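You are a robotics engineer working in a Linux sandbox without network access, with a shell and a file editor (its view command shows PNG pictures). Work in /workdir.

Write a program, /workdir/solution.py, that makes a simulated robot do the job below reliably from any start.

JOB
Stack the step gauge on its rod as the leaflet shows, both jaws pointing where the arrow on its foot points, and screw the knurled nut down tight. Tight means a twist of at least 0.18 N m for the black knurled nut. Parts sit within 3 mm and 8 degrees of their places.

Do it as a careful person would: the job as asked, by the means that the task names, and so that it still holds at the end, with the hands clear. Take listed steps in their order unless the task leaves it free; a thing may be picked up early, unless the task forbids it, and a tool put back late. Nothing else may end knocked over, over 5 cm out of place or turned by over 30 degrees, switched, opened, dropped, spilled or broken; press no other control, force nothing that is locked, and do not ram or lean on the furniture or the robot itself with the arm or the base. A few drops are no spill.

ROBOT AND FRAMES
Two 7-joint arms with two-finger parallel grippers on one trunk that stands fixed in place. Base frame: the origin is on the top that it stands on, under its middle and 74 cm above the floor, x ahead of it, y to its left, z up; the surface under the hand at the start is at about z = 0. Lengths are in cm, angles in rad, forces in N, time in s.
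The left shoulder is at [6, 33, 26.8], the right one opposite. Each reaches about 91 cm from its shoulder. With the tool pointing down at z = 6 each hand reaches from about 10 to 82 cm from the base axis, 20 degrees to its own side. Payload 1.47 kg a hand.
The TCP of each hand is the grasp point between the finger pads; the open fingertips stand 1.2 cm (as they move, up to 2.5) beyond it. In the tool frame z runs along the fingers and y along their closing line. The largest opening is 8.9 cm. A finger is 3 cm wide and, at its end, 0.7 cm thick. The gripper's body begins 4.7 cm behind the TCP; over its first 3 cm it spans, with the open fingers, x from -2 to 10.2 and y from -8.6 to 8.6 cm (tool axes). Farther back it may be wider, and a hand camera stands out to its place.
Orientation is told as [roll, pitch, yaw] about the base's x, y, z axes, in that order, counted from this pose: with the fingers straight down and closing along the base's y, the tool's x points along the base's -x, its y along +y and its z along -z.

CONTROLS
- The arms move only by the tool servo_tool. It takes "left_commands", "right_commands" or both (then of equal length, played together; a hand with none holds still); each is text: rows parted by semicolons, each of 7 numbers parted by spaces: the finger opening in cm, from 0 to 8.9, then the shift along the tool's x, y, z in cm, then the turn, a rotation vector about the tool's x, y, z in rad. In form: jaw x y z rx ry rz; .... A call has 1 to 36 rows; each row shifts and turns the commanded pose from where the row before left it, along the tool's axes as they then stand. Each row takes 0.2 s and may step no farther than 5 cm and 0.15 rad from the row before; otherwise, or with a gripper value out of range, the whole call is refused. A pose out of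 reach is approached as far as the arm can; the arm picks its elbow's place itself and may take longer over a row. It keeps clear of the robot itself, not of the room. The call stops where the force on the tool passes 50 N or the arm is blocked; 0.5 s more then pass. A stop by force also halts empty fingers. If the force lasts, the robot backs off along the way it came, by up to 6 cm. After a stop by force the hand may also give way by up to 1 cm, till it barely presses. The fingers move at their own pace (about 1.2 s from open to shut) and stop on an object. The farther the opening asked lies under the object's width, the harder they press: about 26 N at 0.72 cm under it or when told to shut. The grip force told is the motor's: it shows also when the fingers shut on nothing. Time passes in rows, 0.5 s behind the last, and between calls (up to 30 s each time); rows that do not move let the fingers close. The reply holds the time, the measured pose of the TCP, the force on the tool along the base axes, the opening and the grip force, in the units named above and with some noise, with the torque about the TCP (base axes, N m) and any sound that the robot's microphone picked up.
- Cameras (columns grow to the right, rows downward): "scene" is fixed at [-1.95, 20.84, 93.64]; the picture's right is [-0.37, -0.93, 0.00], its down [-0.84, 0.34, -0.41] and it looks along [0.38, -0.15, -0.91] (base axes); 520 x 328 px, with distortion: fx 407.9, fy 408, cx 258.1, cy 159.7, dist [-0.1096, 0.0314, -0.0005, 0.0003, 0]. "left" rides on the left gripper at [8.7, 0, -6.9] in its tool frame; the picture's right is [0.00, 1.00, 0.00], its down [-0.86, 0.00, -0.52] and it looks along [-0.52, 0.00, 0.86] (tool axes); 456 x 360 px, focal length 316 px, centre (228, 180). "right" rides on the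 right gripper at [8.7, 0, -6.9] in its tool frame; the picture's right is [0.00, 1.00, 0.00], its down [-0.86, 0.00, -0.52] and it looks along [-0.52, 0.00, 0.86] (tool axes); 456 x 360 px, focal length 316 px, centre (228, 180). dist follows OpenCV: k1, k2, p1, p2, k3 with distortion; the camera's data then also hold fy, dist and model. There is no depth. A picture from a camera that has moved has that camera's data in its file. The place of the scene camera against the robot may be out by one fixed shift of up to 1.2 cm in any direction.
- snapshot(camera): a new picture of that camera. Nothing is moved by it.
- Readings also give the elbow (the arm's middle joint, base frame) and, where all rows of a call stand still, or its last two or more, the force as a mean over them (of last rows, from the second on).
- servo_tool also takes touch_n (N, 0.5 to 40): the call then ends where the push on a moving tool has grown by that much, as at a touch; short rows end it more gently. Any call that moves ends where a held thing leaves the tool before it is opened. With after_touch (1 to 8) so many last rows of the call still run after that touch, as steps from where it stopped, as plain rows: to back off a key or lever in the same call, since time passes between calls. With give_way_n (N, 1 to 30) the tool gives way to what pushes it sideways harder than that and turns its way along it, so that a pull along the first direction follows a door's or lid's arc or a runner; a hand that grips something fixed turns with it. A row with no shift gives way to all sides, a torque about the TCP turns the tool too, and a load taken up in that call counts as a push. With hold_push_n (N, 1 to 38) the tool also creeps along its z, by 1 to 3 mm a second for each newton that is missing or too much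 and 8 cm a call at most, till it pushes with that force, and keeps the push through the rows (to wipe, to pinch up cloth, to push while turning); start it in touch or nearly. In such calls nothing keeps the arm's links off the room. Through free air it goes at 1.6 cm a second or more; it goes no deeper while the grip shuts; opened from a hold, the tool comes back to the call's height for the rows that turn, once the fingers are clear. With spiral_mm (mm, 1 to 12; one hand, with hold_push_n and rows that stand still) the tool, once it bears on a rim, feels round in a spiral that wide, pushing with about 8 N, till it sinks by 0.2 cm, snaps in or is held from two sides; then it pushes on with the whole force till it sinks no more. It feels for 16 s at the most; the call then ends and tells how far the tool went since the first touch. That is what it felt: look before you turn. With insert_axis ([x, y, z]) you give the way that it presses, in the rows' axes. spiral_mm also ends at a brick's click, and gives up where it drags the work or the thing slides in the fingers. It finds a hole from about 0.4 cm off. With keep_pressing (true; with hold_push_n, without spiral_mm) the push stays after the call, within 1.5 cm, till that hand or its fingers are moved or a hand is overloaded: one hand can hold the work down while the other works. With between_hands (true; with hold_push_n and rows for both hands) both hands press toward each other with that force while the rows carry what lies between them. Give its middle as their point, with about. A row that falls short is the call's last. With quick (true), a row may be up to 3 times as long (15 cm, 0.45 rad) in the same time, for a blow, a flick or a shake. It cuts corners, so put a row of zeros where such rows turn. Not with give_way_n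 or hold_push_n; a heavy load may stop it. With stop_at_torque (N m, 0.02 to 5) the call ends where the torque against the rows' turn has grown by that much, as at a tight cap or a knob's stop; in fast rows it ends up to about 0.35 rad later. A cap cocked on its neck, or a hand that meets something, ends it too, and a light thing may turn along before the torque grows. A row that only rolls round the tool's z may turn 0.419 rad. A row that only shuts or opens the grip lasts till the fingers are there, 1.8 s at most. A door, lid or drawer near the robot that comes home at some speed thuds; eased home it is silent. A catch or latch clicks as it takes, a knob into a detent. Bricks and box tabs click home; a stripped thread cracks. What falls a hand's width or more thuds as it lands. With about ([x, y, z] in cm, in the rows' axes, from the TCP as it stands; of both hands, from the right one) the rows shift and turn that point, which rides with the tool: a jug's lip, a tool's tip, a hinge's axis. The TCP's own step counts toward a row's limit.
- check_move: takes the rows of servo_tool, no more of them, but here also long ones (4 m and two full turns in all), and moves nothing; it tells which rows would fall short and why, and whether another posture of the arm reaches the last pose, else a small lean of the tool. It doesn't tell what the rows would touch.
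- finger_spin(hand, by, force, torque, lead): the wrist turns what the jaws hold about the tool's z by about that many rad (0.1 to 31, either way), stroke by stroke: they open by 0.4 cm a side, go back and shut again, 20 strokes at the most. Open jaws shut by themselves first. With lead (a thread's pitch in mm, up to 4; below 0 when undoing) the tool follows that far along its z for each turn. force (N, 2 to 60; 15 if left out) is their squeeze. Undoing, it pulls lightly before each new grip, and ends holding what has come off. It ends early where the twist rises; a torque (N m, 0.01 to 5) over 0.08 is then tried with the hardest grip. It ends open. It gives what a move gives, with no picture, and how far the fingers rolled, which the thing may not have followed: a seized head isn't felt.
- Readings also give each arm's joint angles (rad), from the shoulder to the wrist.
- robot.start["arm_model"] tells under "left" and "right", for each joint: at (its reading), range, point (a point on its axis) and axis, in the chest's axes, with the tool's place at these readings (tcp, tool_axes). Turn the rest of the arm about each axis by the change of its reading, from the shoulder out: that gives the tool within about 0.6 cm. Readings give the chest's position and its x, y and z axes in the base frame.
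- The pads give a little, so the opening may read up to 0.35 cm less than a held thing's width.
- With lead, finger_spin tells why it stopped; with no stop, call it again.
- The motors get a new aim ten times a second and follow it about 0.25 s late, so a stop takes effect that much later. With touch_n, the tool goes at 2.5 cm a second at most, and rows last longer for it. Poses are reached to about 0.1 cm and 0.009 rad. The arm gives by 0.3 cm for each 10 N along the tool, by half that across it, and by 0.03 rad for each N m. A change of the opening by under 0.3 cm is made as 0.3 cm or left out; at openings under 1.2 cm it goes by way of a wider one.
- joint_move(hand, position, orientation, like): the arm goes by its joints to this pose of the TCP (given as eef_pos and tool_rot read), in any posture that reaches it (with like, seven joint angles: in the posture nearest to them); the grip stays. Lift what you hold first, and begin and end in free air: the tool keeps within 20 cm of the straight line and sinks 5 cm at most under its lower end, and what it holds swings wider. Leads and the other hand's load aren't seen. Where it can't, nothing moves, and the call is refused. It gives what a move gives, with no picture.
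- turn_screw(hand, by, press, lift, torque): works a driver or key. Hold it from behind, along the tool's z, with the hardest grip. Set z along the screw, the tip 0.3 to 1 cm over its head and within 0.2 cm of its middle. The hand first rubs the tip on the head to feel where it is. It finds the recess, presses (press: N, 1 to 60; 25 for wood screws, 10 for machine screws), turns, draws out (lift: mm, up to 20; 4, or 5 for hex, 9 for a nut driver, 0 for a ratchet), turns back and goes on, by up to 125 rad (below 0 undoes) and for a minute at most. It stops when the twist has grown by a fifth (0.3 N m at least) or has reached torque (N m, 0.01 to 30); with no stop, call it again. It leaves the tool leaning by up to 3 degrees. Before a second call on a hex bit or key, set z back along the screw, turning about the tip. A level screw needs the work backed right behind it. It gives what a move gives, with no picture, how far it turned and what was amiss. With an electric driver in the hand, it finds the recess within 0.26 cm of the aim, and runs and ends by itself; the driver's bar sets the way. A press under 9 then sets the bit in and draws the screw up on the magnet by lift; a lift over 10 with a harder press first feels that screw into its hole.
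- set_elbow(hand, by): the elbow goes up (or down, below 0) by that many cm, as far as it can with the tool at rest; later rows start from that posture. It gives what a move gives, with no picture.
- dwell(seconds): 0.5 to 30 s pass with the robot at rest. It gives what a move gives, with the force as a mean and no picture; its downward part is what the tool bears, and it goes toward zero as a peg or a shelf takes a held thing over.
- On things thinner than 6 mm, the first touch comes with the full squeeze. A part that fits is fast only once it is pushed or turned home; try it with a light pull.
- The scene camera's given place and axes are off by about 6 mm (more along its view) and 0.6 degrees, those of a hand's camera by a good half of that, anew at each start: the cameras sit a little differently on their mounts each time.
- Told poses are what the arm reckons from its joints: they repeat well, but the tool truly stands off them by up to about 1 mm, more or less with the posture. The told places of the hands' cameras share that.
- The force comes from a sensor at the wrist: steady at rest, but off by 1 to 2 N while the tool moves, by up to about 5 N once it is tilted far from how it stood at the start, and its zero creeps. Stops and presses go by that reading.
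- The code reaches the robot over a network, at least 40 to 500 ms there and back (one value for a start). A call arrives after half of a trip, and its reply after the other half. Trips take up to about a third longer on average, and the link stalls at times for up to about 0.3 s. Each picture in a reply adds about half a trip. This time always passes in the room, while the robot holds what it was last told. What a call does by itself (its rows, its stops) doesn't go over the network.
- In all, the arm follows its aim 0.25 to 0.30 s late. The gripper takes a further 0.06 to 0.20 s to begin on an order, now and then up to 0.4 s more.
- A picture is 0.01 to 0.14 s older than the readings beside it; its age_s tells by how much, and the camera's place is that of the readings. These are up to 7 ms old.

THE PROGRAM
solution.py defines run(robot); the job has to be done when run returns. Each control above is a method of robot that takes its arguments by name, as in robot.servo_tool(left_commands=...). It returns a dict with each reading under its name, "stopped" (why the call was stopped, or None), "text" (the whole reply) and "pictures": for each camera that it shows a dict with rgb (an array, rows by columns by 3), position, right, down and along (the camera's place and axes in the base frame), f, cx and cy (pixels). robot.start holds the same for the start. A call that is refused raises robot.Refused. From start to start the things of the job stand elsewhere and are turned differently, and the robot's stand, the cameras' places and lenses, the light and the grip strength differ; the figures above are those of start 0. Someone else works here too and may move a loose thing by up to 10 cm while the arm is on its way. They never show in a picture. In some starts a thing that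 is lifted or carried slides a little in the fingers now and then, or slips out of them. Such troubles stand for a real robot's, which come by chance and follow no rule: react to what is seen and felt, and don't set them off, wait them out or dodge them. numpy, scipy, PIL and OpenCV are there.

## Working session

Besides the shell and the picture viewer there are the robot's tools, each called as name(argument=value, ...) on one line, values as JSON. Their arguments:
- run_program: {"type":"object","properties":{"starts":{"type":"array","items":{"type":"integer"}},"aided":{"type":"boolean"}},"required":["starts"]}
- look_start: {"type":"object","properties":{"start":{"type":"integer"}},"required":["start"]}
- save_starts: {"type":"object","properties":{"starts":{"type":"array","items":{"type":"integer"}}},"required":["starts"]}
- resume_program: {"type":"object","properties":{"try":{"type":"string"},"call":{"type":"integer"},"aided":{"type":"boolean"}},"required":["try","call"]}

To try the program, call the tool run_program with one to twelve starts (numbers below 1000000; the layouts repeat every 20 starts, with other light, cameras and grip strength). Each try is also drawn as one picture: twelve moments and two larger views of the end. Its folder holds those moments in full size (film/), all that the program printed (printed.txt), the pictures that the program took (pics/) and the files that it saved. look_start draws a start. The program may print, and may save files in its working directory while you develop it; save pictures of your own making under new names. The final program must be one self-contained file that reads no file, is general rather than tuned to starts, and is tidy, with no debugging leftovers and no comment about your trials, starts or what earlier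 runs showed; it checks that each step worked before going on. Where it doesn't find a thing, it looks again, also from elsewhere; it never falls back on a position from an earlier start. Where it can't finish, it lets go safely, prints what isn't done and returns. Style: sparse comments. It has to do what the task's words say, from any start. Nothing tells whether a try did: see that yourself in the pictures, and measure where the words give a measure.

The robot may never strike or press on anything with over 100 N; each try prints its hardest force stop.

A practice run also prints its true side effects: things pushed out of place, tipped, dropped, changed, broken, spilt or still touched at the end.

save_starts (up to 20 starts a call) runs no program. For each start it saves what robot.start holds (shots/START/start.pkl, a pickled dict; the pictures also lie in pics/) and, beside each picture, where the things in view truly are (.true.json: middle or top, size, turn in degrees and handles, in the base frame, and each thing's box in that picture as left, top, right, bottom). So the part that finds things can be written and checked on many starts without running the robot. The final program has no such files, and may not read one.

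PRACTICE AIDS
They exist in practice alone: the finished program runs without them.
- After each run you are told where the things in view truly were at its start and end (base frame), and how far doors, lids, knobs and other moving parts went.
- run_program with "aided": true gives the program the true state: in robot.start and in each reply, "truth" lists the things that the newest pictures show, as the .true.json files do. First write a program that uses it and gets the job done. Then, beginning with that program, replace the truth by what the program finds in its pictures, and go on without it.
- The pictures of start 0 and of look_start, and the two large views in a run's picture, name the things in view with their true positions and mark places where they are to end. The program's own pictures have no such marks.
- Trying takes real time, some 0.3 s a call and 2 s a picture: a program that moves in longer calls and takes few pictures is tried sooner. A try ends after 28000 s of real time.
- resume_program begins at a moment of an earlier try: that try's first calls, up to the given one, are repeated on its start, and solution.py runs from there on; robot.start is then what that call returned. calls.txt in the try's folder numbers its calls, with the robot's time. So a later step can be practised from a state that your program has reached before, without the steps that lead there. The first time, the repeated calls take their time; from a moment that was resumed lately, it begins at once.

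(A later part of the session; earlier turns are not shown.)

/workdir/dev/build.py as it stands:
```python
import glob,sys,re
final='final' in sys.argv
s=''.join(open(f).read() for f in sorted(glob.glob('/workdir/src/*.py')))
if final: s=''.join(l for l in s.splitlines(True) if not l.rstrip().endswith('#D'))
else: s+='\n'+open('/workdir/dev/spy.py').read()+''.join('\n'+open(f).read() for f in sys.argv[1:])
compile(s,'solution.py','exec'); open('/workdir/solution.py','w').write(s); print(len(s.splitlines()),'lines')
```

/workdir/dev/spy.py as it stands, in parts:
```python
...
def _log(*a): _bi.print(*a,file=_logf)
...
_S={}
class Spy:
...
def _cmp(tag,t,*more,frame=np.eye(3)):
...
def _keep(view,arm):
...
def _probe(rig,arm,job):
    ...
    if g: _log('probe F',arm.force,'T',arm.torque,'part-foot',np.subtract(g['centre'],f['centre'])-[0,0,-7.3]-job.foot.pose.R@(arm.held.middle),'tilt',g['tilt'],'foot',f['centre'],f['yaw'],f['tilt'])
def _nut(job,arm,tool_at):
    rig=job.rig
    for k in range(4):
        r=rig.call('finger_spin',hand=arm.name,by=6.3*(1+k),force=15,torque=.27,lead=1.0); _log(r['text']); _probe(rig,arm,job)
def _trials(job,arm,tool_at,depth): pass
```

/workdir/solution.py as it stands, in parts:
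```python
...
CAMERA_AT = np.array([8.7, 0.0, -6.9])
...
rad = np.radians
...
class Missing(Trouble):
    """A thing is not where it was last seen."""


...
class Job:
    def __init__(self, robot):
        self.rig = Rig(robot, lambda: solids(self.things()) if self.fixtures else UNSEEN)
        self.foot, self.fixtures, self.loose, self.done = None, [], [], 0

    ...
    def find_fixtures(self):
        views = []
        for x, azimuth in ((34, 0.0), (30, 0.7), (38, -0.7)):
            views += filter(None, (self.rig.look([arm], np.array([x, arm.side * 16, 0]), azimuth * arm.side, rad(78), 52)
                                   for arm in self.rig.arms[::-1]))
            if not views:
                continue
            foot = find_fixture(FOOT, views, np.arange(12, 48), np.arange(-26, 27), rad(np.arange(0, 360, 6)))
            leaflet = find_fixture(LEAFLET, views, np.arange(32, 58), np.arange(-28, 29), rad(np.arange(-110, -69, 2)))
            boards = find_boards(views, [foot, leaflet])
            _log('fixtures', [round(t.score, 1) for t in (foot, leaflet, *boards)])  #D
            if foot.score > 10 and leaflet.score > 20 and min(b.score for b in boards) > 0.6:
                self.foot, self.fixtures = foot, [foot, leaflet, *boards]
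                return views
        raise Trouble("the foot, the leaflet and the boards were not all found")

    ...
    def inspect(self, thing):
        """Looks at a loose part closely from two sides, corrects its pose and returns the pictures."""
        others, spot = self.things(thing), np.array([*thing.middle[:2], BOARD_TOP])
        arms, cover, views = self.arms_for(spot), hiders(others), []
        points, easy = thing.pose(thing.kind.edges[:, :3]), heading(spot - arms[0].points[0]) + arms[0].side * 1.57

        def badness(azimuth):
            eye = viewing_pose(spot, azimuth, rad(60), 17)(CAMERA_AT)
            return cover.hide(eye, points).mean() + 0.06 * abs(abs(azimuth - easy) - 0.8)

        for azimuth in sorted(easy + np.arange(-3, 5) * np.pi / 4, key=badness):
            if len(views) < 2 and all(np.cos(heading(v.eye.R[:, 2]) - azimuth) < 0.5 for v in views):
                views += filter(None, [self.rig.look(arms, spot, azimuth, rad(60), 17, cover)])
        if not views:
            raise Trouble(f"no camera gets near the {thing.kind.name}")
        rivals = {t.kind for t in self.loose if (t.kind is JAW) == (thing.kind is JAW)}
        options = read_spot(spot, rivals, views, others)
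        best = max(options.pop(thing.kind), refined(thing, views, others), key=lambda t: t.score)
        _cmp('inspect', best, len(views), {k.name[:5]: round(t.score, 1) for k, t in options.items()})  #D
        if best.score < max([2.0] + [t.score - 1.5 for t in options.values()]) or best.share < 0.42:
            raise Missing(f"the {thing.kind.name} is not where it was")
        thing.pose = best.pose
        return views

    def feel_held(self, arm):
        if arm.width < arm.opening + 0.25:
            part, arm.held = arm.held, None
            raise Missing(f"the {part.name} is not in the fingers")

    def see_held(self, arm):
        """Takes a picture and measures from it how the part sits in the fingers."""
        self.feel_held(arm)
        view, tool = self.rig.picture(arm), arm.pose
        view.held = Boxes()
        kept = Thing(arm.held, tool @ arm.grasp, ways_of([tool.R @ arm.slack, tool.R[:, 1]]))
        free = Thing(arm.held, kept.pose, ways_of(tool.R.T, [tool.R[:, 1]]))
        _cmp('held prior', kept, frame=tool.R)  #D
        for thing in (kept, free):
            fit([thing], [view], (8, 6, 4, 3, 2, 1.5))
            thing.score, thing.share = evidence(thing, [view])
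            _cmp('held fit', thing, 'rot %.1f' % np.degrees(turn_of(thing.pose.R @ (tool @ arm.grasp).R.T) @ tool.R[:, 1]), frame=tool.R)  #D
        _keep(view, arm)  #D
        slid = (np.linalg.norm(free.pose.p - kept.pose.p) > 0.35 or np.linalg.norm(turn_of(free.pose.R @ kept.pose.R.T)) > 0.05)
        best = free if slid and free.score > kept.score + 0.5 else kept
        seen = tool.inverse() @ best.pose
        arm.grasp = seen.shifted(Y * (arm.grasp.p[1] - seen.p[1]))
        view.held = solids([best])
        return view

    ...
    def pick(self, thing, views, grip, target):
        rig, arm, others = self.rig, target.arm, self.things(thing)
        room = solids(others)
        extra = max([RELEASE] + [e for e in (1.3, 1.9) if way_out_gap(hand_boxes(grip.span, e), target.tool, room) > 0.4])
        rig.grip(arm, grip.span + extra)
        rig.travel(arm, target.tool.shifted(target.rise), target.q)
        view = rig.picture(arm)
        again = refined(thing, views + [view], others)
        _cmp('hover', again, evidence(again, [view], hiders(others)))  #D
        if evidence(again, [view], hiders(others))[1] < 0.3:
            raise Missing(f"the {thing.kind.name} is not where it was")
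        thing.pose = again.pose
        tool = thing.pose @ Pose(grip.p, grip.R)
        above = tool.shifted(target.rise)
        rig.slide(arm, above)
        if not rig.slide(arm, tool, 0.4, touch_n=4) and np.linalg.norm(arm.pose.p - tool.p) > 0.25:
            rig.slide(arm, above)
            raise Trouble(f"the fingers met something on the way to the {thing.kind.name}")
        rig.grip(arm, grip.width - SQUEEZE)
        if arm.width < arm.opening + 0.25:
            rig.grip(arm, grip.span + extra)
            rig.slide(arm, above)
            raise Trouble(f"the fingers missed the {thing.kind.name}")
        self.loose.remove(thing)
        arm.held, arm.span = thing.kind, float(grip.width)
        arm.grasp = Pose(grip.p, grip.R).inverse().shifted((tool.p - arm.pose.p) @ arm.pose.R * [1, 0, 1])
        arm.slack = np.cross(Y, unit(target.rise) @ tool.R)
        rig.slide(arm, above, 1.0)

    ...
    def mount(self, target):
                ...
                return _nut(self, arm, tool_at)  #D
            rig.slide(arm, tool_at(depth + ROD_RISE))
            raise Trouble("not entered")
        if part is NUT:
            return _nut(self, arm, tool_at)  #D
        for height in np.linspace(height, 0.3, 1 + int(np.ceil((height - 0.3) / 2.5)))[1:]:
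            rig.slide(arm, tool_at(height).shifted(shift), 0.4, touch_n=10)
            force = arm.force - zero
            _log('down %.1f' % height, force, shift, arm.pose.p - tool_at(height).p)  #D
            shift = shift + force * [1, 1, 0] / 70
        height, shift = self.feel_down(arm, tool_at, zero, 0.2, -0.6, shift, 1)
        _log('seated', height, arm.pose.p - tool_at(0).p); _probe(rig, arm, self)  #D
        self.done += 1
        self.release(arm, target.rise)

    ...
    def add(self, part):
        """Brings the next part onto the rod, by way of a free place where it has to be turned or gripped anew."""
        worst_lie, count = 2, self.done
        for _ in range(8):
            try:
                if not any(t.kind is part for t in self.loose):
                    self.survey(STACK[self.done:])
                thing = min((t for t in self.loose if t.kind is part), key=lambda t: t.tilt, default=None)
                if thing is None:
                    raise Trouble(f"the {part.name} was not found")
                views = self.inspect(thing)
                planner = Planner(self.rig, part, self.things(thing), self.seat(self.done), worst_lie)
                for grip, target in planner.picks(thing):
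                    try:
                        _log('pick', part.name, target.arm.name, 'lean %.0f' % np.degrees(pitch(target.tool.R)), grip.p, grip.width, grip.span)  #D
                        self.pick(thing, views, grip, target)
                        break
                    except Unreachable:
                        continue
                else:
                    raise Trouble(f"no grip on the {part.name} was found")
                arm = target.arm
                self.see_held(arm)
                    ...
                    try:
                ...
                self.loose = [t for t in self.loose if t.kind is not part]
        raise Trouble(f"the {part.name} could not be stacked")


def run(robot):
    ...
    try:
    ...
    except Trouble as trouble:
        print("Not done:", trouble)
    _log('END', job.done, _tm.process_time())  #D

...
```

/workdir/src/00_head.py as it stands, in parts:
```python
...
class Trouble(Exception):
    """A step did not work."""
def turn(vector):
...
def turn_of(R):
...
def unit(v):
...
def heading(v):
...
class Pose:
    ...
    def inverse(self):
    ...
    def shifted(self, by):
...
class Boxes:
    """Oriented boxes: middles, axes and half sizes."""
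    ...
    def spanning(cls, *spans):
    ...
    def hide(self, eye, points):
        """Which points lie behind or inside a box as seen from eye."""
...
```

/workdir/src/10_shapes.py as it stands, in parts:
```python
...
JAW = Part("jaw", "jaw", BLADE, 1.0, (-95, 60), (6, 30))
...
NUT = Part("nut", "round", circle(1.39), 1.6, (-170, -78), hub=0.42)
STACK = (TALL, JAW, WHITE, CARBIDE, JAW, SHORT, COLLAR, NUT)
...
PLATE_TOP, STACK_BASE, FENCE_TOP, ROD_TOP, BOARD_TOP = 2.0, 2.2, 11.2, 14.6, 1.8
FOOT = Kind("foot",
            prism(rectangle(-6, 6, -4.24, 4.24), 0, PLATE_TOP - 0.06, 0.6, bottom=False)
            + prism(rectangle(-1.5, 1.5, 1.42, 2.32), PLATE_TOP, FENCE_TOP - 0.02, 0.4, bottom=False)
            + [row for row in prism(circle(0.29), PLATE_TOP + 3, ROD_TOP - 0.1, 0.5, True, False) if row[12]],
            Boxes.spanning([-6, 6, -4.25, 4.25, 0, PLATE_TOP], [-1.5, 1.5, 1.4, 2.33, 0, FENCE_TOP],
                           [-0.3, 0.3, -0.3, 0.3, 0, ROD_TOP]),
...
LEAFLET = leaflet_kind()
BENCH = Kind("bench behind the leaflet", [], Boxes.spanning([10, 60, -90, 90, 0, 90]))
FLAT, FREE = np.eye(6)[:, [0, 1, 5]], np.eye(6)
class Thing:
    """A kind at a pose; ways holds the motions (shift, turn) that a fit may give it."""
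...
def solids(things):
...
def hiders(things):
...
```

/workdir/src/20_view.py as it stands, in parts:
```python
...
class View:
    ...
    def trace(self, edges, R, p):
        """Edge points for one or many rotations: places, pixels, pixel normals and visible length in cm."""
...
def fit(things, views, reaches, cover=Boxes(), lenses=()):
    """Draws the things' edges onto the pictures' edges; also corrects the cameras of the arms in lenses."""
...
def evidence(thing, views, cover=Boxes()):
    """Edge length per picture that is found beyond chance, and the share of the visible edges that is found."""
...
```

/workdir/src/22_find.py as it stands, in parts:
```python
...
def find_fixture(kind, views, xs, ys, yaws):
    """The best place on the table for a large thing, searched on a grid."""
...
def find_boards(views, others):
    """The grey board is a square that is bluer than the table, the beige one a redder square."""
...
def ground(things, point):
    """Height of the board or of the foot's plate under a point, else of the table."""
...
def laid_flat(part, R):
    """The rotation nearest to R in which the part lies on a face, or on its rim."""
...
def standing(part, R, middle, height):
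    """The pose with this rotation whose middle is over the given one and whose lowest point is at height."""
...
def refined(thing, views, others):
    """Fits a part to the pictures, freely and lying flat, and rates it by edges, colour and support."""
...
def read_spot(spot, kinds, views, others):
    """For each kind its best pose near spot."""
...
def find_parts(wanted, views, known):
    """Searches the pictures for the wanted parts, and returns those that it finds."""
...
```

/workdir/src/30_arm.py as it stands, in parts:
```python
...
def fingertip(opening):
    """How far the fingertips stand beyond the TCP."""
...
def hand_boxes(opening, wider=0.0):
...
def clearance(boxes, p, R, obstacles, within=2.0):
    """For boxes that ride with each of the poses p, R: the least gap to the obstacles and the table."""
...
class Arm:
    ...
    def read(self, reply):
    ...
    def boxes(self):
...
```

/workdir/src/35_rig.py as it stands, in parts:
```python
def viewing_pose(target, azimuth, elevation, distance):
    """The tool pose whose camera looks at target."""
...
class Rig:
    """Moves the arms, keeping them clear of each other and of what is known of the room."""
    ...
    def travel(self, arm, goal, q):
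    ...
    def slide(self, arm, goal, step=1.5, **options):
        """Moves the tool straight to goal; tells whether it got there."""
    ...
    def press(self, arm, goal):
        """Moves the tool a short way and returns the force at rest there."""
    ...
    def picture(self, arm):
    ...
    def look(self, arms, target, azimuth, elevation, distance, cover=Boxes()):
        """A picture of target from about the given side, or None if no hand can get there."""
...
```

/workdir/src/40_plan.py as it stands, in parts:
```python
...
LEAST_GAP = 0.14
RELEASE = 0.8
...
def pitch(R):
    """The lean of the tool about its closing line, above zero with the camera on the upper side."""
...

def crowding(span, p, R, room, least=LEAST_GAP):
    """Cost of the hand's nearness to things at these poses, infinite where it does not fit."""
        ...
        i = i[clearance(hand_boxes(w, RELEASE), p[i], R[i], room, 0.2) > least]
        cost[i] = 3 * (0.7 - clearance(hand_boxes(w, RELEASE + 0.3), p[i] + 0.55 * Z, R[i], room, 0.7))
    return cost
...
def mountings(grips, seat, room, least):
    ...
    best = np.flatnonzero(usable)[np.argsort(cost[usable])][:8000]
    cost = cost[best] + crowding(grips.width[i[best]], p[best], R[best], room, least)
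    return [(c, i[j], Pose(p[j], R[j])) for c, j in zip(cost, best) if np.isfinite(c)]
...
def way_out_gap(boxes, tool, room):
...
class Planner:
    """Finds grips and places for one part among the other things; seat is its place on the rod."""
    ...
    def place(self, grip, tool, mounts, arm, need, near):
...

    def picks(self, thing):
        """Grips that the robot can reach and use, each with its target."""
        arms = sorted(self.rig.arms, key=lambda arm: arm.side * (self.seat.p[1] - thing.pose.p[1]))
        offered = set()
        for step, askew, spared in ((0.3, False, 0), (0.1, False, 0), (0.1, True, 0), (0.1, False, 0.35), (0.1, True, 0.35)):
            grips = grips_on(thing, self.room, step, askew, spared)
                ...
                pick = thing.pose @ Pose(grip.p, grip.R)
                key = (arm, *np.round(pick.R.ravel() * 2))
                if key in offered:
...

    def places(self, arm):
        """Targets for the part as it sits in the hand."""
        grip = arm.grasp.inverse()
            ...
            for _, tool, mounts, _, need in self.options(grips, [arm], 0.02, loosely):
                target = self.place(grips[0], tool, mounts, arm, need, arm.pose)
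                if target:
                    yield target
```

```bash
cd /workdir; python3 - <<'E'
def sub(f,a,b):
    s=open(f).read(); assert s.count(a)==1,(f,a,s.count(a)); open(f,'w').write(s.replace(a,b))
f='src/40_plan.py'
sub(f,'''def crowding(span, p, R, room, least=LEAST_GAP):''','''def crowding(span, p, R, room, least=LEAST_GAP, ample=0.7):''')
sub(f,'''cost[i] = 3 * (0.7 - clearance(hand_boxes(w, RELEASE + 0.3), p[i] + 0.55 * Z, R[i], room, 0.7))''','''cost[i] = 3 * (ample - clearance(hand_boxes(w, RELEASE + 0.3), p[i] + 0.55 * Z, R[i], room, ample))''')
sub(f,'''p[best], R[best], room, least)''','''p[best], R[best], room, least, 0.35)''')
sub(f,'''    def picks(self, thing):
        """Grips that the robot can reach and use, each with its target."""
        arms = sorted(self.rig.arms, key=lambda arm: arm.side * (self.seat.p[1] - thing.pose.p[1]))
        offered = set()
''','''    def picks(self, thing, offered):
        """Grips that the robot can reach and use, each with its target, unlike those offered before."""
        arms = sorted(self.rig.arms, key=lambda arm: arm.side * (self.seat.p[1] - thing.pose.p[1]))
''')
sub(f,'''key = (arm, *np.round(pick.R.ravel() * 2))''','''key = (arm, *np.round(pick.R.ravel() * 2), *np.round(pick.p / 3))''')
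sub(f,'''    def places(self, arm):
        """Targets for the part as it sits in the hand."""''','''    def places(self, arm, may_mount):
        """Targets for the part as it sits in the hand."""''')
sub(f,'''                target = self.place(grips[0], tool, mounts, arm, need, arm.pose)
''','''                target = (may_mount or not mounts) and self.place(grips[0], tool, mounts, arm, need, arm.pose)
''')
E
cat > src/50_job.py <<'E'


# The job

UNSEEN = Boxes.spanning([12, 70, -60, 60, 0, 16], [42, 80, -50, 50, 0, 27], [57, 99, -90, 90, 0, 90])
SQUEEZE = 0.8
ROD_TIP = ROD_TOP - 0.15
SEARCH = sorted((np.array([0.32 * (i + j % 2 / 2), 0.28 * j, 0]) for i in range(-3, 4) for j in range(-2, 3)),
                key=lambda s: np.hypot(s[0], 1.5 * s[1]))[:17]


class Missing(Trouble):
    """A thing is not where it was last seen."""


def ways_of(shifts, turns=()):
    return np.array([[*s, 0, 0, 0] for s in shifts] + [[0, 0, 0, *t] for t in turns], float).T


def nearest_likeness(part, R):
    return max(part.symmetries, key=lambda S: np.trace(S.T @ R))


class Job:
    def __init__(self, robot):
        self.rig = Rig(robot, lambda: solids(self.things()) if self.fixtures else UNSEEN)
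        self.foot, self.foot_views, self.fixtures, self.loose, self.done = None, [], [], [], 0

    def seat(self, index):
        below = sum(part.height for part in STACK[:index])
        return self.foot.pose @ Pose([0, 0, STACK_BASE + below + STACK[index].height / 2])

    def stack(self):
        return [Thing(STACK[i], self.seat(i)) for i in range(self.done)]

    def things(self, but=None):
        return [t for t in self.fixtures + self.stack() + self.loose if t is not but]

    def arms_for(self, point):
        return sorted(self.rig.arms, key=lambda arm: -arm.side * point[1])

    # Looking

    def round_about(self, point, turns, elevation, distance):
        arms = self.arms_for(point)
        azimuth = heading(point - arms[0].points[0])
        views = (self.rig.look(arms, point, azimuth + arms[0].side * k, rad(elevation), distance) for k in turns)
        return list(filter(None, views))

    def find_fixtures(self):
        views = []
        for x, azimuth in ((34, 0.0), (30, 0.7), (38, -0.7)):
            views += filter(None, (self.rig.look([arm], np.array([x, arm.side * 16, 0]), azimuth * arm.side, rad(78), 52)
                                   for arm in self.rig.arms[::-1]))
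            if not views:
                continue
            foot = find_fixture(FOOT, views, np.arange(12, 48), np.arange(-26, 27), rad(np.arange(0, 360, 6)))
            leaflet = find_fixture(LEAFLET, views, np.arange(32, 58), np.arange(-28, 29), rad(np.arange(-110, -69, 2)))
            boards = find_boards(views, [foot, leaflet])
            _log('fixtures', [round(t.score, 1) for t in (foot, leaflet, *boards)])  #D
            if foot.score > 10 and leaflet.score > 20 and min(b.score for b in boards) > 0.6:
                self.foot, self.fixtures = foot, [foot, *boards, leaflet, Thing(BENCH, Pose(leaflet.pose(9.65 * Y)))]
                return views
        raise Trouble("the foot, the leaflet and the boards were not all found")

    def survey(self):
        """Finds the foot, the boards, the leaflet and the parts that are still to be stacked, and checks the cameras."""
        self.loose, self.foot_views = [], []
        views = self.find_fixtures()
        boards = self.fixtures[1:3]
        for arm, board in zip(self.arms_for(boards[0].pose.p), boards):
            views += self.round_about(board.pose.p + Z, (-0.8, 0.8, 2.35, -2.35), 66, 34)
            self.foot_views += filter(None, (self.rig.look([arm], self.foot.pose.p + 8 * Z, heading(self.foot.pose.R[:, 1]) + k,
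                                                           rad(52), 24) for k in (-0.8, 0.8)))
        fit([self.foot, *boards], views + self.foot_views, (10, 8, 6, 4, 3, 2, 2), hiders(self.stack()), self.rig.arms)
        self.loose = find_parts(STACK[self.done:], views, self.things())
        fit([self.foot, *boards, *self.loose], views + self.foot_views, (2, 1.5), hiders(self.stack()), self.rig.arms)
        _log('lens', [a.lens[:3] for a in self.rig.arms]); _cmp('survey', self.foot); _world(self)  #D
        for t in self.loose: _cmp('survey', t)  #D

    def inspect(self, thing):
        """Looks at a loose part closely from two sides, corrects its pose and returns the pictures."""
        others, spot = self.things(thing), np.array([*thing.middle[:2], BOARD_TOP])
        arms, cover, views = self.arms_for(spot), hiders(others), []
        points, easy = thing.pose(thing.kind.edges[:, :3]), heading(spot - arms[0].points[0]) + arms[0].side * 1.57

        def badness(azimuth):
            eye = viewing_pose(spot, azimuth, rad(60), 17)(CAMERA_AT)
            return cover.hide(eye, points).mean() + 0.06 * abs(abs(azimuth - easy) - 0.8)

        for azimuth in sorted(easy + np.arange(-3, 5) * np.pi / 4, key=badness):
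            if len(views) < 2 and all(np.cos(heading(v.eye.R[:, 2]) - azimuth) < 0.5 for v in views):
                views += filter(None, [self.rig.look(arms, spot, azimuth, rad(60), 17, cover)])
        if not views:
            raise Trouble(f"no camera gets near the {thing.kind.name}")
        rivals = {t.kind for t in self.loose if (t.kind is JAW) == (thing.kind is JAW)}
        options = read_spot(spot, rivals, views, others)
        best = max(options.pop(thing.kind), refined(thing, views, others), key=lambda t: t.score)
        _cmp('inspect', best, len(views), {k.name[:5]: round(t.score, 1) for k, t in options.items()})  #D
        if best.score < max([2.0] + [t.score - 1.5 for t in options.values()]) or best.share < 0.42:
            raise Missing(f"the {thing.kind.name} is not where it was")
        if best.ways is FLAT:
            fit([best], views, (2, 1.5), cover, list({v.arm for v in views}))
        thing.pose = best.pose
        return views

    def feel_held(self, arm):
        if arm.width < arm.opening + 0.25:
            part, arm.held = arm.held, None
            raise Missing(f"the {part.name} is not in the fingers")

    def see_held(self, arm):
        """Takes a picture and measures from it how the part sits in the fingers."""
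        self.feel_held(arm)
        view, tool = self.rig.picture(arm), arm.pose
        view.held = Boxes()

        def fitted(slide, swing, ways):
            pivot = Pose((fingertip(arm.span) - 0.5) * Z)
            thing = Thing(arm.held, (tool @ pivot @ Pose(R=turn(swing * Y)) @ pivot.inverse() @ arm.grasp).shifted(-slide * Z), ways)
            fit([thing], [view], (8, 6, 4, 3, 2, 1.5))
            thing.score, thing.share = evidence(thing, [view])
            return thing

        best = kept = fitted(0, 0, ways_of([tool.R @ arm.slack, tool.R[:, 1]]))
        starts = itertools.product((0, 0.4, 0.8), (0, 0.17, -0.17, 0.35, -0.35)) if kept.share < 0.6 else [(0, 0)]
        free = max((fitted(*start, ways_of(tool.R.T, [tool.R[:, 1]])) for start in starts), key=lambda t: t.score)
        _cmp('held prior', Thing(arm.held, tool @ arm.grasp), frame=tool.R); _keep(view, arm)  #D
        for thing in (kept, free): _cmp('held fit', thing, 'rot %.1f' % np.degrees(turn_of(thing.pose.R @ (tool @ arm.grasp).R.T) @ tool.R[:, 1]), frame=tool.R)  #D
        slid = np.linalg.norm(free.pose.p - kept.pose.p) > 0.4 or np.linalg.norm(turn_of(free.pose.R @ kept.pose.R.T)) > 0.05
        if slid and free.score > kept.score + 0.5:
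            best = free
            _log('SLID')  #D
        seen = tool.inverse() @ best.pose
        arm.grasp = seen.shifted(Y * (arm.grasp.p[1] - seen.p[1]))
        view.held = solids([best])
        return view

    def see_foot(self, view):
        """Corrects the foot's place by a new picture."""
        cover, now = hiders(self.stack()), Thing(FOOT, self.foot.pose)
        fit([now], [view], (10, 8, 6, 4, 3, 2), cover)
        share = evidence(now, [view], cover)[1]
        _cmp('foot1', now, share, frame=view.tool.R)  #D
        if share < 0.35:
            raise Missing("the foot is not where it was")
        if np.linalg.norm(now.pose(3 * X) - self.foot.pose(3 * X)) + np.linalg.norm(now.pose.p - self.foot.pose.p) > 1.2:
            self.foot.pose, self.foot_views = now.pose, []
        self.foot_views = self.foot_views[:4] + [view]
        fit([self.foot], self.foot_views, (3, 2, 1.5), cover)
        _cmp('foot', self.foot, frame=view.tool.R)  #D

    # Handling

    def open_wide(self, arm):
        room = self.rig.obstacles()
        fitting = [w for w in (8.9, 7, 5) if clearance(hand_boxes(w), arm.pose.p, arm.pose.R, room)[0] > 0.6]
        self.rig.grip(arm, max(fitting + [arm.opening]))

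    def pick(self, thing, views, grip, target):
        rig, arm, others = self.rig, target.arm, self.things(thing)
        room = solids(others)
        extra = max([RELEASE] + [e for e in (1.3, 1.9) if way_out_gap(hand_boxes(grip.span, e), target.tool, room) > 0.4])
        rig.grip(arm, grip.span + extra)
        rig.travel(arm, target.tool.shifted(target.rise), target.q)
        view = rig.picture(arm)
        again = refined(thing, views + [view], others)
        _cmp('hover', again, evidence(again, [view], hiders(others)))  #D
        if evidence(again, [view], hiders(others))[1] < 0.2:
            raise Missing(f"the {thing.kind.name} is not where it was")
        tool = again.pose @ Pose(R=nearest_likeness(thing.kind, again.pose.R.T @ thing.pose.R)) @ Pose(grip.p, grip.R)
        above = tool.shifted(target.rise)
        rig.slide(arm, above)
        if not rig.slide(arm, tool, 0.4, touch_n=4) and np.linalg.norm(arm.pose.p - tool.p) > 0.25:
            rig.slide(arm, above)
            raise Trouble(f"the fingers met something on the way to the {thing.kind.name}")
        rig.grip(arm, grip.width - SQUEEZE)
        if not arm.opening + 0.25 < arm.width < grip.width + 0.3:
            rig.grip(arm, grip.span + extra)
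            rig.slide(arm, above)
            raise Missing(f"the fingers missed the {thing.kind.name}")
        self.loose.remove(thing)
        arm.held, arm.span = thing.kind, float(grip.width)
        arm.grasp = Pose(grip.p, grip.R).inverse().shifted((tool.p - arm.pose.p) @ arm.pose.R * [1, 0, 1])
        arm.slack = np.cross(Y, unit(target.rise) @ tool.R)
        rig.slide(arm, above, 1.0)

    def release(self, arm, rise):
        self.rig.grip(arm, arm.span + RELEASE)
        arm.held = None
        self.rig.slide(arm, arm.aim.shifted(rise), 1.2)
        self.open_wide(arm)

    def lay(self, target):
        rig, arm, part = self.rig, target.arm, target.arm.held
        self.see_held(arm)
        low = target.tool.shifted(Z * (1.0 - clearance(arm.boxes(), target.tool.p, target.tool.R, Boxes(), 9)[0]
                                       + ground(self.fixtures, (target.tool @ arm.grasp).p)))
        if rig.slide(arm, low, 0.5, touch_n=4):
            rig.slide(arm, low.shifted(-2.0 * Z), 0.07, touch_n=2.5)
        self.feel_held(arm)
        pose = arm.pose @ arm.grasp
        middle = pose(part.middle)
        self.loose.append(Thing(part, standing(part, laid_flat(part, pose.R), middle, ground(self.fixtures, middle))))
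        self.release(arm, target.rise)

    def mount(self, target):
        """Threads the held part on the rod and lowers it to its seat."""
        rig, arm, part = self.rig, target.arm, target.arm.held
        spin = Pose(R=nearest_likeness(part, self.seat(self.done).R.T @ target.tool.R @ arm.grasp.R))
        tip = ROD_TIP + part.height / 2 - self.seat(self.done).p[2]

        def tool_at(height):
            return (self.seat(self.done) @ spin @ arm.grasp.inverse()).shifted(height * Z)

        for height in (1.2, 0.7):
            self.see_foot(self.see_held(arm))
            if clearance(hand_boxes(arm.span, RELEASE), tool_at(0).p, tool_at(0).R, rig.obstacles())[0] < -0.1:
                raise Trouble(f"the {part.name} has slid in the fingers")
            rig.slide(arm, tool_at(tip + height), 0.5, touch_n=4)
        probe = Probe(rig, arm, tool_at, 3.2 if part is JAW else 4.5)
        probe.find_bore(tip)
        if part is NUT:
            return _nut(self, arm, tool_at, probe)  #D
        probe.run_down()
        _log('seated %.2f' % probe.reached, probe.shift); _probe(rig, arm, self)  #D
        self.feel_held(arm)
        if abs(probe.reached) > 0.5:
            raise Trouble(f"the {part.name} stops {probe.reached:.1f} cm off its seat")
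        self.done += 1
        self.release(arm, target.rise)

    def fetch(self, part, worst_lie, offered):
        if not any(t.kind is part for t in self.loose):
            self.survey()
        thing = min((t for t in self.loose if t.kind is part), key=lambda t: t.tilt, default=None)
        if thing is None:
            raise Missing(f"the {part.name} was not found")
        views = self.inspect(thing)
        for grip, target in Planner(self.rig, part, self.things(thing), self.seat(self.done), worst_lie).picks(thing, offered):
            try:
                _log('pick', part.name, target.arm.name, 'lean %.0f' % np.degrees(pitch(target.tool.R)), grip.p, grip.width, grip.span)  #D
                self.pick(thing, views, grip, target)
                return target.arm
            except Unreachable:
                continue
        offered.clear()
        raise Trouble(f"no grip on the {part.name} was found")

    def carry(self, arm, worst_lie, may_mount):
        self.see_held(arm)
        for target in Planner(self.rig, arm.held, self.things(), self.seat(self.done), worst_lie).places(arm, may_mount):
            try:
                _log('place', target.mounts, 'lean %.0f' % np.degrees(pitch(target.tool.R)), target.tool.p)  #D
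                self.rig.travel(arm, target.tool.shifted(target.rise), target.q)
                return target
            except Unreachable:
                continue
        raise Trouble(f"no place for the {arm.held.name} was found")

    def back_off(self):
        """Lifts a hand that is down at the rod off it, and opens a hand that has lost its part."""
        for arm in self.rig.arms:
            near = self.foot and np.linalg.norm((arm.pose.p - self.foot.pose.p)[:2]) < 5
            height = ROD_TOP + 7 if near else 10
            if arm.pose.p[2] < height:
                self.rig.slide(arm, Pose([*arm.aim.p[:2], height], arm.aim.R), 0.5)
            if arm.width < arm.opening + 0.25:
                arm.held = None
                self.open_wide(arm)

    def add(self, part):
        """Brings the next part onto the rod, by way of a free place where it has to be turned or gripped anew."""
        worst_lie, offered, misfits = 2, set(), 0
        for _ in range(14):
            try:
                arm = next((a for a in self.rig.arms if a.held), None) or self.fetch(part, worst_lie, offered)
                target = self.carry(arm, worst_lie, misfits < 2)
                if target.mounts:
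                    misfits += 1
                    return self.mount(target)
                self.lay(target)
                worst_lie, misfits = round(self.loose[-1].tilt / (np.pi / 2)) - 1, 0
                offered.clear()
            except Trouble as trouble:
                _log('TROUBLE', trouble)  #D
                self.back_off()
                if not any(a.held for a in self.rig.arms):
                    self.loose, worst_lie, misfits = [], 2, 0
        raise Trouble(f"the {part.name} could not be stacked")


class Probe:
    """Feels the held part down the rod. Heights count from its seat, and tool_at gives the tool's pose for them."""

    def __init__(self, rig, arm, tool_at, push):
        self.rig, self.arm, self.tool_at, self.push = rig, arm, tool_at, push
        self.shift, self.zero = np.zeros(3), rig.press(arm, arm.aim)

    @property
    def reached(self):
        return self.arm.pose.p[2] - self.tool_at(0).p[2]

    def force_at(self, height):
        force = self.rig.press(self.arm, self.tool_at(height).shifted(self.shift)) - self.zero
        if self.arm.width < self.arm.opening + 0.25:
            raise Missing(f"the {self.arm.held.name} has slipped out")
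        return force

    def feel_down(self, height, lowest, patience=5):
        """Sinks in small steps, giving way sideways; tells whether it got to lowest or was borne before."""
        level, stalled = np.inf, 0
        for _ in range(60):
            force = self.force_at(height)
            _log('  feel %.2f %.2f' % (height, self.reached), force, self.shift)  #D
            side, loaded = force * [1, 1, 0], force[2] > 1.6
            level, stalled = (level, stalled + 1) if loaded and self.reached > level - 0.05 else (self.reached, 0)
            if self.reached < lowest or stalled >= patience:
                break
            if np.linalg.norm(side) > 0.5:
                self.shift = self.shift + side / 70 + 0.02 * unit(side) * loaded
            height -= np.clip((self.push - force[2]) / 33, -0.1, 0.14)
        return self.reached < lowest

    def find_bore(self, tip):
        ahead = turn(Z * (heading(self.arm.aim.R[:, 1]) + np.pi / 2))
        height = tip + 0.4
        for offset in SEARCH:
            self.force_at(height)
            self.shift = ahead @ offset
            _log('search', offset)  #D
            if self.feel_down(height, tip - 1.0):
                return
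            if self.arm.held is NUT: return  #D
            height = max(height - 0.1, self.reached + 0.2)
        raise Trouble(f"the bore of the {self.arm.held.name} was not found")

    def run_down(self):
        while self.reached > 0.7:
            height = max(0.5, self.reached - 2.5)
            free = self.rig.slide(self.arm, self.tool_at(height).shifted(self.shift), 0.4, touch_n=2 * self.push)
            _log('down %.1f' % height, free, self.arm.force - self.zero, self.shift)  #D
            self.shift = self.shift + (self.arm.force - self.zero) * [1, 1, 0] / 70
            if not free and not self.feel_down(self.reached, self.reached - 0.6):
                return
        self.feel_down(self.reached - 0.1, -0.6, 2)


def run(robot):
    robot = Spy(robot)  #D
    job = Job(robot)
    for arm in job.rig.arms:
        job.rig.slide(arm, Pose([*arm.pose.p[:2], 38], arm.pose.R), 3)
    try:
        for part in STACK:
            job.add(part)
    except Trouble as trouble:
        print("Not done:", trouble)
    _log('END', job.done, _tm.process_time())  #D
E
python3 - <<'E'
s=open('/workdir/dev/spy.py').read()
s=s.replace("def _nut(job,arm,tool_at):","def _nut(job,arm,tool_at,probe):").replace("def _trials(job,arm,tool_at,depth): pass\n","")
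s=s.replace("    rig=job.rig\n    for k in range(4):","    rig=job.rig; _log('NUT reached',probe.reached); _probe(rig,arm,job)\n    for k in range(4):")
s+='''def _world(job):
    st={k:v for k,v in _S['spy'].start.items() if k not in('pictures',)}
    if not _S.get('w'): _pk.dump(dict(start=st,things=[(t.kind.name,t.pose.p,t.pose.R) for t in job.things()]),open('world.pkl','wb'))
    _S['w']=1
'''
open('/workdir/dev/spy.py','w').write(s)
E
python3 dev/build.py
```

```text
1612 lines
```

run_program(starts=[100,105,113,116,117,119], aided=true)

```text
start 100: the program ran to its end; ended at 1082 s after 563 calls; force stops 0; side effects: none; picture: runs/013_start100/film.png
truly, at the start (base frame, cm): step gauge foot middle [34.2, 10.4, 7.3], turned -112.0 degrees; tall steel stacking block middle [42.8, 42.4, 1.2], turned -14.0 degrees; measuring jaw middle [42.2, -16.3, 0.5], turned 94.0 degrees; white ceramic stacking block middle [33.7, 36.4, 2.8], turned -25.0 degrees; grey carbide stacking block middle [43.6, 25.3, 2.3], turned 70.0 degrees; measuring jaw middle [26.8, -10.4, 2.3], turned -85.0 degrees; short steel stacking block middle [39.6, 32.4, 2.6], turned -138.0 degrees; blue thrust collar middle [31.5, -7.3, 2.3], turned 97.0 degrees; black knurled nut middle [33.0, -19.4, 2.6], turned -156.0 degrees; grey step gauge board middle [37.2, 30.3, 0.9], turned -77.0 degrees; step gauge leaflet middle [59.0, 9.9, 13.3], turned -88.0 degrees; beige step gauge board middle [31.5, -12.5, 0.9], turned -85.0 degrees; lot scanner power button middle [88.0, -11.5, 14.8], slid to -0.0 (shut 0.0, open 0.3)
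truly, at the end (base frame, cm): step gauge foot middle [34.2, 10.4, 7.3], turned -112.0 degrees; tall steel stacking block middle [34.1, 10.4, 3.7], turned -112.0 degrees; measuring jaw middle [34.9, 12.2, 9.7], turned -112.0 degrees; white ceramic stacking block middle [34.2, 10.3, 7.2], turned 158.0 degrees; grey carbide stacking block middle [34.2, 10.4, 8.7], turned -112.0 degrees; measuring jaw middle [34.9, 12.2, 5.7], turned -111.0 degrees; short steel stacking block middle [34.1, 10.4, 10.9], turned 158.0 degrees; blue thrust collar middle [34.1, 10.4, 12.2], turned 52.0 degrees; black knurled nut middle [34.2, 10.4, 13.5], turned 37.0 degrees; grey step gauge board middle [37.2, 30.3, 0.9], turned -77.0 degrees; step gauge leaflet middle [59.0, 9.9, 13.3], turned -88.0 degrees; beige step gauge board middle [31.5, -12.5, 0.9], turned -85.0 degrees
truly, parts that move: lot scanner power button slides from 0 (shut) to 3 (open) mm: -0 at the start, -0 to -0 on the way, -0 at the end

start 105: the program ran to its end; ended at 1091 s after 657 calls; force stops 0; side effects: none; picture: runs/013_start105/film.png
truly, at the start (base frame, cm): step gauge foot middle [26.1, 4.4, 7.3], turned 124.0 degrees; tall steel stacking block middle [27.1, 26.3, 3.3], turned -26.0 degrees; measuring jaw middle [34.2, -26.6, 2.3], turned 70.0 degrees; white ceramic stacking block middle [25.8, 31.3, 2.8], turned 155.0 degrees; grey carbide stacking block middle [33.8, 28.1, 2.3], turned -8.0 degrees; measuring jaw middle [28.7, -11.5, 2.3], turned 146.0 degrees; short steel stacking block middle [39.4, 32.5, 2.6], turned 31.0 degrees; blue thrust collar middle [24.7, -22.3, 1.1], turned 86.0 degrees; black knurled nut middle [40.9, -25.1, 2.6], turned -57.0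 degrees; beige step gauge board middle [35.1, -18.7, 0.9], turned -102.0 degrees; grey step gauge board middle [32.2, 26.6, 0.9], turned -84.0 degrees; step gauge leaflet middle [59.2, 7.9, 13.3], turned -94.0 degrees
truly, at the end (base frame, cm): step gauge foot middle [26.1, 4.4, 7.3], turned 124.0 degrees; tall steel stacking block middle [26.0, 4.4, 3.7], turned 34.0 degrees; measuring jaw middle [27.2, 2.7, 9.7], turned 124.0 degrees; white ceramic stacking block middle [26.1, 4.4, 7.2], turned -146.0 degrees; grey carbide stacking block middle [26.0, 4.3, 8.7], turned 34.0 degrees; measuring jaw middle [27.2, 2.7, 5.7], turned 124.0 degrees; short steel stacking block middle [26.1, 4.4, 10.9], turned 34.0 degrees; blue thrust collar middle [26.0, 4.4, 12.2], turned -166.0 degrees; black knurled nut middle [26.1, 4.4, 13.5], turned 62.0 degrees; grey step gauge board middle [32.2, 26.6, 0.9], turned -84.0 degrees; beige step gauge board middle [35.1, -18.7, 0.9], turned -102.0 degrees; step gauge leaflet middle [59.2, 7.9, 13.3], turned -94.0 degrees

start 113: the program ran to its end; ended at 939 s after 538 calls; force stops 0; side effects: none; picture: runs/013_start113/film.png
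truly, at the start (base frame, cm): step gauge foot middle [34.3, -1.9, 7.3], turned -172.0 degrees; tall steel stacking block middle [36.1, 11.1, 3.3], turned -28.0 degrees; measuring jaw middle [43.5, -12.8, 2.0], turned -25.0 degrees; white ceramic stacking block middle [26.0, 24.7, 2.8], turned -156.0 degrees; grey carbide stacking block middle [26.2, 10.7, 2.3], turned 5.0 degrees; measuring jaw middle [31.3, -16.4, 2.3], turned 164.0 degrees; short steel stacking block middle [37.1, 17.0, 2.6], turned -24.0 degrees; blue thrust collar middle [35.7, -26.9, 2.3], turned 66.0 degrees; black knurled nut middle [39.6, -19.9, 2.6], turned 73.0 degrees; grey step gauge board middle [30.6, 17.2, 0.9], turned -99.0 degrees; beige step gauge board middle [34.0, -19.8, 0.9], turned -97.0 degrees; step gauge leaflet middle [59.4, -5.0, 13.3], turned -91.0 degrees
truly, at the end (base frame, cm): step gauge foot middle [34.3, -2.0, 7.3], turned -172.0 degrees; measuring jaw middle [36.3, -1.6, 9.7], turned -171.0 degrees; white ceramic stacking block middle [34.3, -1.9, 7.2], turned -82.0 degrees; measuring jaw middle [36.3, -1.7, 5.7], turned -173.0 degrees; short steel stacking block middle [34.3, -1.9, 11.0], turned 8.0 degrees; blue thrust collar middle [34.3, -1.9, 12.2], turned 27.0 degrees; black knurled nut middle [39.0, -9.9, 1.4], turned -171.0 degrees; beige step gauge board middle [33.9, -19.8, 0.9], turned -97.0 degrees; grey step gauge board middle [30.6, 17.2, 0.9], turned -99.0 degrees; step gauge leaflet middle [59.4, -5.0, 13.3], turned -91.0 degrees

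start 116: the program ran to its end; ended at 646 s after 398 calls; force stops 0; side effects: sg jaw0 is still touched; picture: runs/013_start116/film.png
truly, at the start (base frame, cm): step gauge foot middle [27.9, -9.2, 7.3], turned 13.0 degrees; tall steel stacking block middle [26.5, 15.0, 3.3], turned -143.0 degrees; measuring jaw middle [38.4, -25.0, 2.3], turned 81.0 degrees; white ceramic stacking block middle [26.4, 23.5, 2.8], turned 159.0 degrees; grey carbide stacking block middle [35.8, 19.7, 2.3], turned -61.0 degrees; measuring jaw middle [23.9, -32.3, 2.3], turned 44.0 degrees; short steel stacking block middle [38.7, 12.4, 1.2], turned 178.0 degrees; blue thrust collar middle [41.7, -35.3, 0.5], turned 59.0 degrees; black knurled nut middle [31.8, -24.2, 2.6], turned 89.0 degrees; grey step gauge board middle [29.4, 16.0, 0.9], turned -118.0 degrees; step gauge leaflet middle [53.5, -16.2, 13.3], turned -85.0 degrees; beige step gauge board middle [31.4, -28.3, 0.9], turned -98.0 degrees
truly, at the end (base frame, cm): step gauge foot middle [27.9, -9.2, 7.3], turned 13.0 degrees; tall steel stacking block middle [27.9, -9.2, 3.7], turned 103.0 degrees; measuring jaw middle [25.9, -8.8, 19.4], turned 13.0 degrees; white ceramic stacking block middle [26.4, 23.5, 2.8], turned 159.0 degrees; grey carbide stacking block middle [35.8, 19.7, 2.3], turned -61.0 degrees; measuring jaw middle [48.0, 16.5, 0.5], turned 13.0 degrees; short steel stacking block middle [38.7, 12.4, 1.2], turned 178.0 degrees; blue thrust collar middle [41.7, -35.3, 0.5], turned 59.0 degrees; black knurled nut middle [31.8, -24.2, 2.6], turned 89.0 degrees; beige step gauge board middle [31.4, -28.3, 0.9], turned -98.0 degrees; step gauge leaflet middle [53.5, -16.2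, 13.3], turned -85.0 degrees; grey step gauge board middle [29.4, 16.0, 0.9], turned -118.0 degrees; yellow polishing cloth middle [5.0, -78.3, 1.9], its own corners [[-0.5, -78.5, 0.1], [5.0, -86.5, 0.1], [10.1, -86.2, 0.5], [3.9, -64.4, 0.1]], 27% lying open
Not done: the jaw could not be stacked

start 117: the program ran to its end; ended at 1453 s after 793 calls; force stops 0; side effects: sg nut is still touched; picture: runs/013_start117/film.png
truly, at the start (base frame, cm): step gauge foot middle [34.7, 1.3, 7.3], turned 7.0 degrees; tall steel stacking block middle [30.9, 17.4, 3.3], turned -152.0 degrees; measuring jaw middle [41.1, -12.6, 2.3], turned -30.0 degrees; white ceramic stacking block middle [38.0, 28.3, 1.2], turned -59.0 degrees; grey carbide stacking block middle [24.3, 15.0, 2.3], turned -70.0 degrees; measuring jaw middle [29.0, -11.8, 2.3], turned 135.0 degrees; short steel stacking block middle [27.0, 30.9, 1.2], turned 8.0 degrees; blue thrust collar middle [30.7, -25.7, 2.3], turned 87.0 degrees; black knurled nut middle [24.4, -19.5, 1.4], turned 86.0 degrees; beige step gauge board middle [34.3, -18.3, 0.9], turned -96.0 degrees; step gauge leaflet middle [57.7, 9.3, 13.3], turned -92.0 degrees; grey step gauge board middle [29.2, 21.6, 0.9], turned -66.0 degrees
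truly, at the end (base frame, cm): step gauge foot middle [34.7, 1.3, 7.3], turned 7.0 degrees; measuring jaw middle [32.7, 1.1, 9.7], turned 7.0 degrees; measuring jaw middle [32.7, 1.1, 5.7], turned 7.0 degrees; short steel stacking block middle [34.7, 1.3, 11.0], turned 7.0 degrees; blue thrust collar middle [34.6, 1.3, 12.2], turned 159.0 degrees; black knurled nut middle [45.1, -32.8, 8.2], turned 17.0 degrees; beige step gauge board middle [34.3, -18.3, 0.9], turned -96.0 degrees; step gauge leaflet middle [57.7, 9.3, 13.3], turned -92.0 degrees
truly, parts that move: lot scanner power button slides from 0 (shut) to 3 (open) mm: -0 at the start, -0 to -0 on the way, -0 at the end
Not done: the nut could not be stacked

start 119: the program ran to its end; ended at 936 s after 510 calls; force stops 0; side effects: none; picture: runs/013_start119/film.png
truly, at the start (base frame, cm): step gauge foot middle [35.5, -6.0, 7.3], turned 14.0 degrees; tall steel stacking block middle [33.6, 19.0, 3.3], turned -86.0 degrees; measuring jaw middle [38.1, -24.3, 2.3], turned -40.0 degrees; white ceramic stacking block middle [38.6, 14.7, 2.8], turned -26.0 degrees; grey carbide stacking block middle [23.5, 9.0, 0.5], turned 50.0 degrees; measuring jaw middle [32.3, -17.5, 2.3], turned 72.0 degrees; short steel stacking block middle [40.8, 6.8, 0.8], turned 165.0 degrees; blue thrust collar middle [40.0, -30.2, 2.3], turned 159.0 degrees; black knurled nut middle [25.7, -27.2, 2.6], turned 9.0 degrees; step gauge leaflet middle [58.0, -1.8, 13.3], turned -97.0 degrees; grey step gauge board middle [33.2, 17.4, 0.9], turned -97.0 degrees; beige step gauge board middle [32.9, -24.7, 0.9], turned -97.0 degrees
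truly, at the end (base frame, cm): step gauge foot middle [35.5, -6.0, 7.3], turned 14.0 degrees; tall steel stacking block middle [35.5, -6.0, 3.7], turned -165.0 degrees; measuring jaw middle [33.6, -6.5, 5.7], turned 15.0 degrees; white ceramic stacking block middle [35.4, -6.0, 7.2], turned -165.0 degrees; grey carbide stacking block middle [35.5, -6.0, 8.7], turned 104.0 degrees; measuring jaw middle [33.6, -6.5, 9.7], turned 15.0 degrees; short steel stacking block middle [35.5, -6.0, 10.9], turned -166.0 degrees; blue thrust collar middle [35.5, -6.0, 12.2], turned 18.0 degrees; black knurled nut middle [35.5, -6.0, 13.5], turned -54.0 degrees; step gauge leaflet middle [58.0, -1.8, 13.3], turned -97.0 degrees; beige step gauge board middle [32.9, -24.7, 0.9], turned -97.0 degrees; grey step gauge board middle [33.2, 17.4, 0.9], turned -97.0 degrees; yellow polishing cloth middle [10.0, -78.3, 1.9], its own corners [[4.5, -78.5, 0.1], [10.0, -86.5, 0.1], [15.1, -86.2, 0.5], [8.9, -64.4, 0.1]], 27% lying open
```

```bash
cd /workdir; cat > dev/lg.sh <<'E'
#!/bin/bash
# lg.sh RUN from-pattern n
f=$(ls -d /workdir/runs/$1*)/log.txt
awk -v p="$2" -v n="${3:-40}" '$0~p&&!s{s=1} s&&n-->0' $f | grep -v "snapshot" | cut -c1-${4:-190}
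E
chmod +x dev/lg.sh; dev/lg.sh 013_start100 "pick nut" 200 420 | grep -v -E "^  #.*(servo|joint)" | grep -v -E "^(left|right|chest|time)" | head -70
```

```text
pick nut right lean 4 [-0.02 -0.03  2.13] 2.78 2.78
hover nut err [-0.05  0.09  0.  ] t0.0/0.0 score 8.0 0.78 (9.065970464246455, 0.8788531695742996)
held prior nut err [0.12 0.06 0.05] t0.1/0.0 score 0.0 0.00
held fit nut err [0.05 0.03 0.05] t0.1/0.0 score 7.7 0.81 rot 0.0
held fit nut err [-0.04  0.03  0.2 ] t1.8/0.0 score 8.8 0.89 rot 1.8
place True lean 0 [34.14 10.4  15.67]
held prior nut err [0.03 0.03 0.05] t0.1/0.0 score 0.0 0.00
held fit nut err [0.1  0.15 0.05] t0.1/0.0 score 5.8 0.73 rot 0.0
held fit nut err [-0.05  0.13  0.23] t1.9/0.0 score 7.1 0.81 rot 1.9
foot1 foot err [-0.01  0.1   0.  ] yaw 0.05 t0.0 score 0.0 0.00 0.9065389594855552
foot foot err [-0.05  0.05  0.  ] yaw 0.13 t0.0 score 30.5 0.00
held prior nut err [ 0.12  0.01 -0.09] t0.1/0.0 score 0.0 0.00
held fit nut err [ 0.15  0.17 -0.09] t0.1/0.0 score 5.1 0.69 rot 0.0
held fit nut err [-0.1   0.14  0.14] t1.6/0.0 score 6.8 0.79 rot 1.6
foot1 foot err [-0.05  0.11  0.  ] yaw 0.01 t0.0 score 0.0 0.00 0.9035064175545741
foot foot err [-0.06  0.05  0.  ] yaw 0.10 t0.0 score 30.5 0.00
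search [0. 0. 0.]
  feel 2.15 2.20 [0.  0.1 0.1] [0. 0. 0.]
  feel 2.02 2.03 [-0.1 -0.2  0. ] [0. 0. 0.]
  feel 1.88 1.92 [-0.1 -0.1 -0.3] [0. 0. 0.]
  feel 1.74 1.84 [ 0.5 -0.4  1.6] [0. 0. 0.]
  feel 1.65 1.82 [ 1.  -0.8  2.6] [ 0.01 -0.01  0.  ]
  feel 1.59 1.50 [ 1.6 -0.3  0.1] [ 0.04 -0.03  0.  ]
  feel 1.46 1.50 [ 2.5 -0.5  0.7] [ 0.06 -0.03  0.  ]
  feel 1.35 1.37 [1.3 0.2 0.3] [ 0.1  -0.04  0.  ]
  feel 1.22 1.24 [0.4 0.1 0.4] [ 0.11 -0.04  0.  ]
  feel 1.09 1.12 [ 0.3  0.  -0.1] [ 0.11 -0.04  0.  ]
  feel 0.96 0.94 [ 0.   0.2 -0.1] [ 0.11 -0.04  0.  ]
  feel 0.82 0.85 [0.  0.1 0. ] [ 0.11 -0.04  0.  ]
  feel 0.68 0.71 [0.6 0.3 0. ] [ 0.11 -0.04  0.  ]
NUT reached 0.7100017274442809
  #548 907s dwell r [34.22, 10.35, 16.38] [0.002, 0.0, 2.604] F [0.5, 0.2, -0.6] T [-0.03, -0.1, 0.01] w 2.81 27.7   
probe F [ 0.5  0.2 -0.6] T [-0.03 -0.1   0.01] part-foot [-0.1  0.  14.2] tilt 0 foot [34.2, 10.4, 7.3] -112.0 0
  #550 936s finge r [34.23, 10.37, 16.28] [0.005, -0.002, 2.587] F [-0.5, 0.5, 0.1] T [-0.07, -0.08, 0.01] w 4.21 0.1  {'fingers rolled': 6.301, 'strokes': 3} 
fingers rolled: 6.301
strokes: 3
  #551 937s dwell r [34.23, 10.37, 16.28] [0.005, -0.002, 2.587] F [-0.4, 0.4, 0.1] T [-0.06, -0.06, 0.01] w 4.21 0.2   
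probe F [-0.4  0.4  0.1] T [-0.06 -0.06  0.01] part-foot [ 0.  0. 14.] tilt 0 foot [34.2, 10.4, 7.3] -112.0 0
  #553 989s finge r [34.21, 10.36, 16.14] [0.004, -0.005, 2.56] F [-0.6, 0.3, -0.1] T [-0.04, -0.1, 0.0] w 4.21 0.0  {'fingers rolled': 12.601, 'strokes': 5} 
fingers rolled: 12.601
strokes: 5
  #554 990s dwell r [34.21, 10.36, 16.14] [0.004, -0.005, 2.56] F [-0.4, 0.6, 0.1] T [-0.09, -0.06, 0.0] w 4.21 0.1   
probe F [-0.4  0.6  0.1] T [-0.09 -0.06  0.  ] part-foot [ 0.   0.  13.8] tilt 0 foot [34.2, 10.4, 7.3] -112.0 0
  #556 1053s finge r [34.24, 10.33, 15.81] [0.009, -0.012, 1.501] F [-0.1, 0.5, 0.3] T [-0.06, 0.0, -0.01] w 4.21 0.1  {'fingers rolled': 16.755, 'strokes': 6} 
fingers rolled: 16.755
strokes: 6
  #557 1055s dwell r [34.24, 10.33, 15.81] [0.009, -0.012, 1.501] F [-0.2, 0.6, 0.6] T [-0.07, -0.03, -0.01] w 4.21 0.0   
probe F [-0.2  0.6  0.6] T [-0.07 -0.03 -0.01] part-foot [ 0.   0.  13.5] tilt 0 foot [34.2, 10.4, 7.3] -112.0 0
  #559 1080s finge r [34.24, 10.34, 15.77] [-0.005, -0.019, 2.473] F [-0.5, 0.4, 0.1] T [-0.06, -0.06, 0.0] w 4.24 0.1 the twist at the wrist rose to the torque asked for {'fingers rolled': 2.321, 'strokes': 3} 
fingers rolled: 2.321
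strokes: 3
stopped: the twist at the wrist rose to the torque asked for
  #560 1082s dwell r [34.24, 10.34, 15.77] [-0.005, -0.019, 2.473] F [-0.6, 0.4, 0.2] T [-0.06, -0.07, 0.0] w 4.24 0.0   
probe F [-0.6  0.4  0.2] T [-0.06 -0.07  0.  ] part-foot [ 0.   0.  13.5] tilt 0 foot [34.2, 10.4, 7.3] -112.0 0
END 7 37.518386591
```

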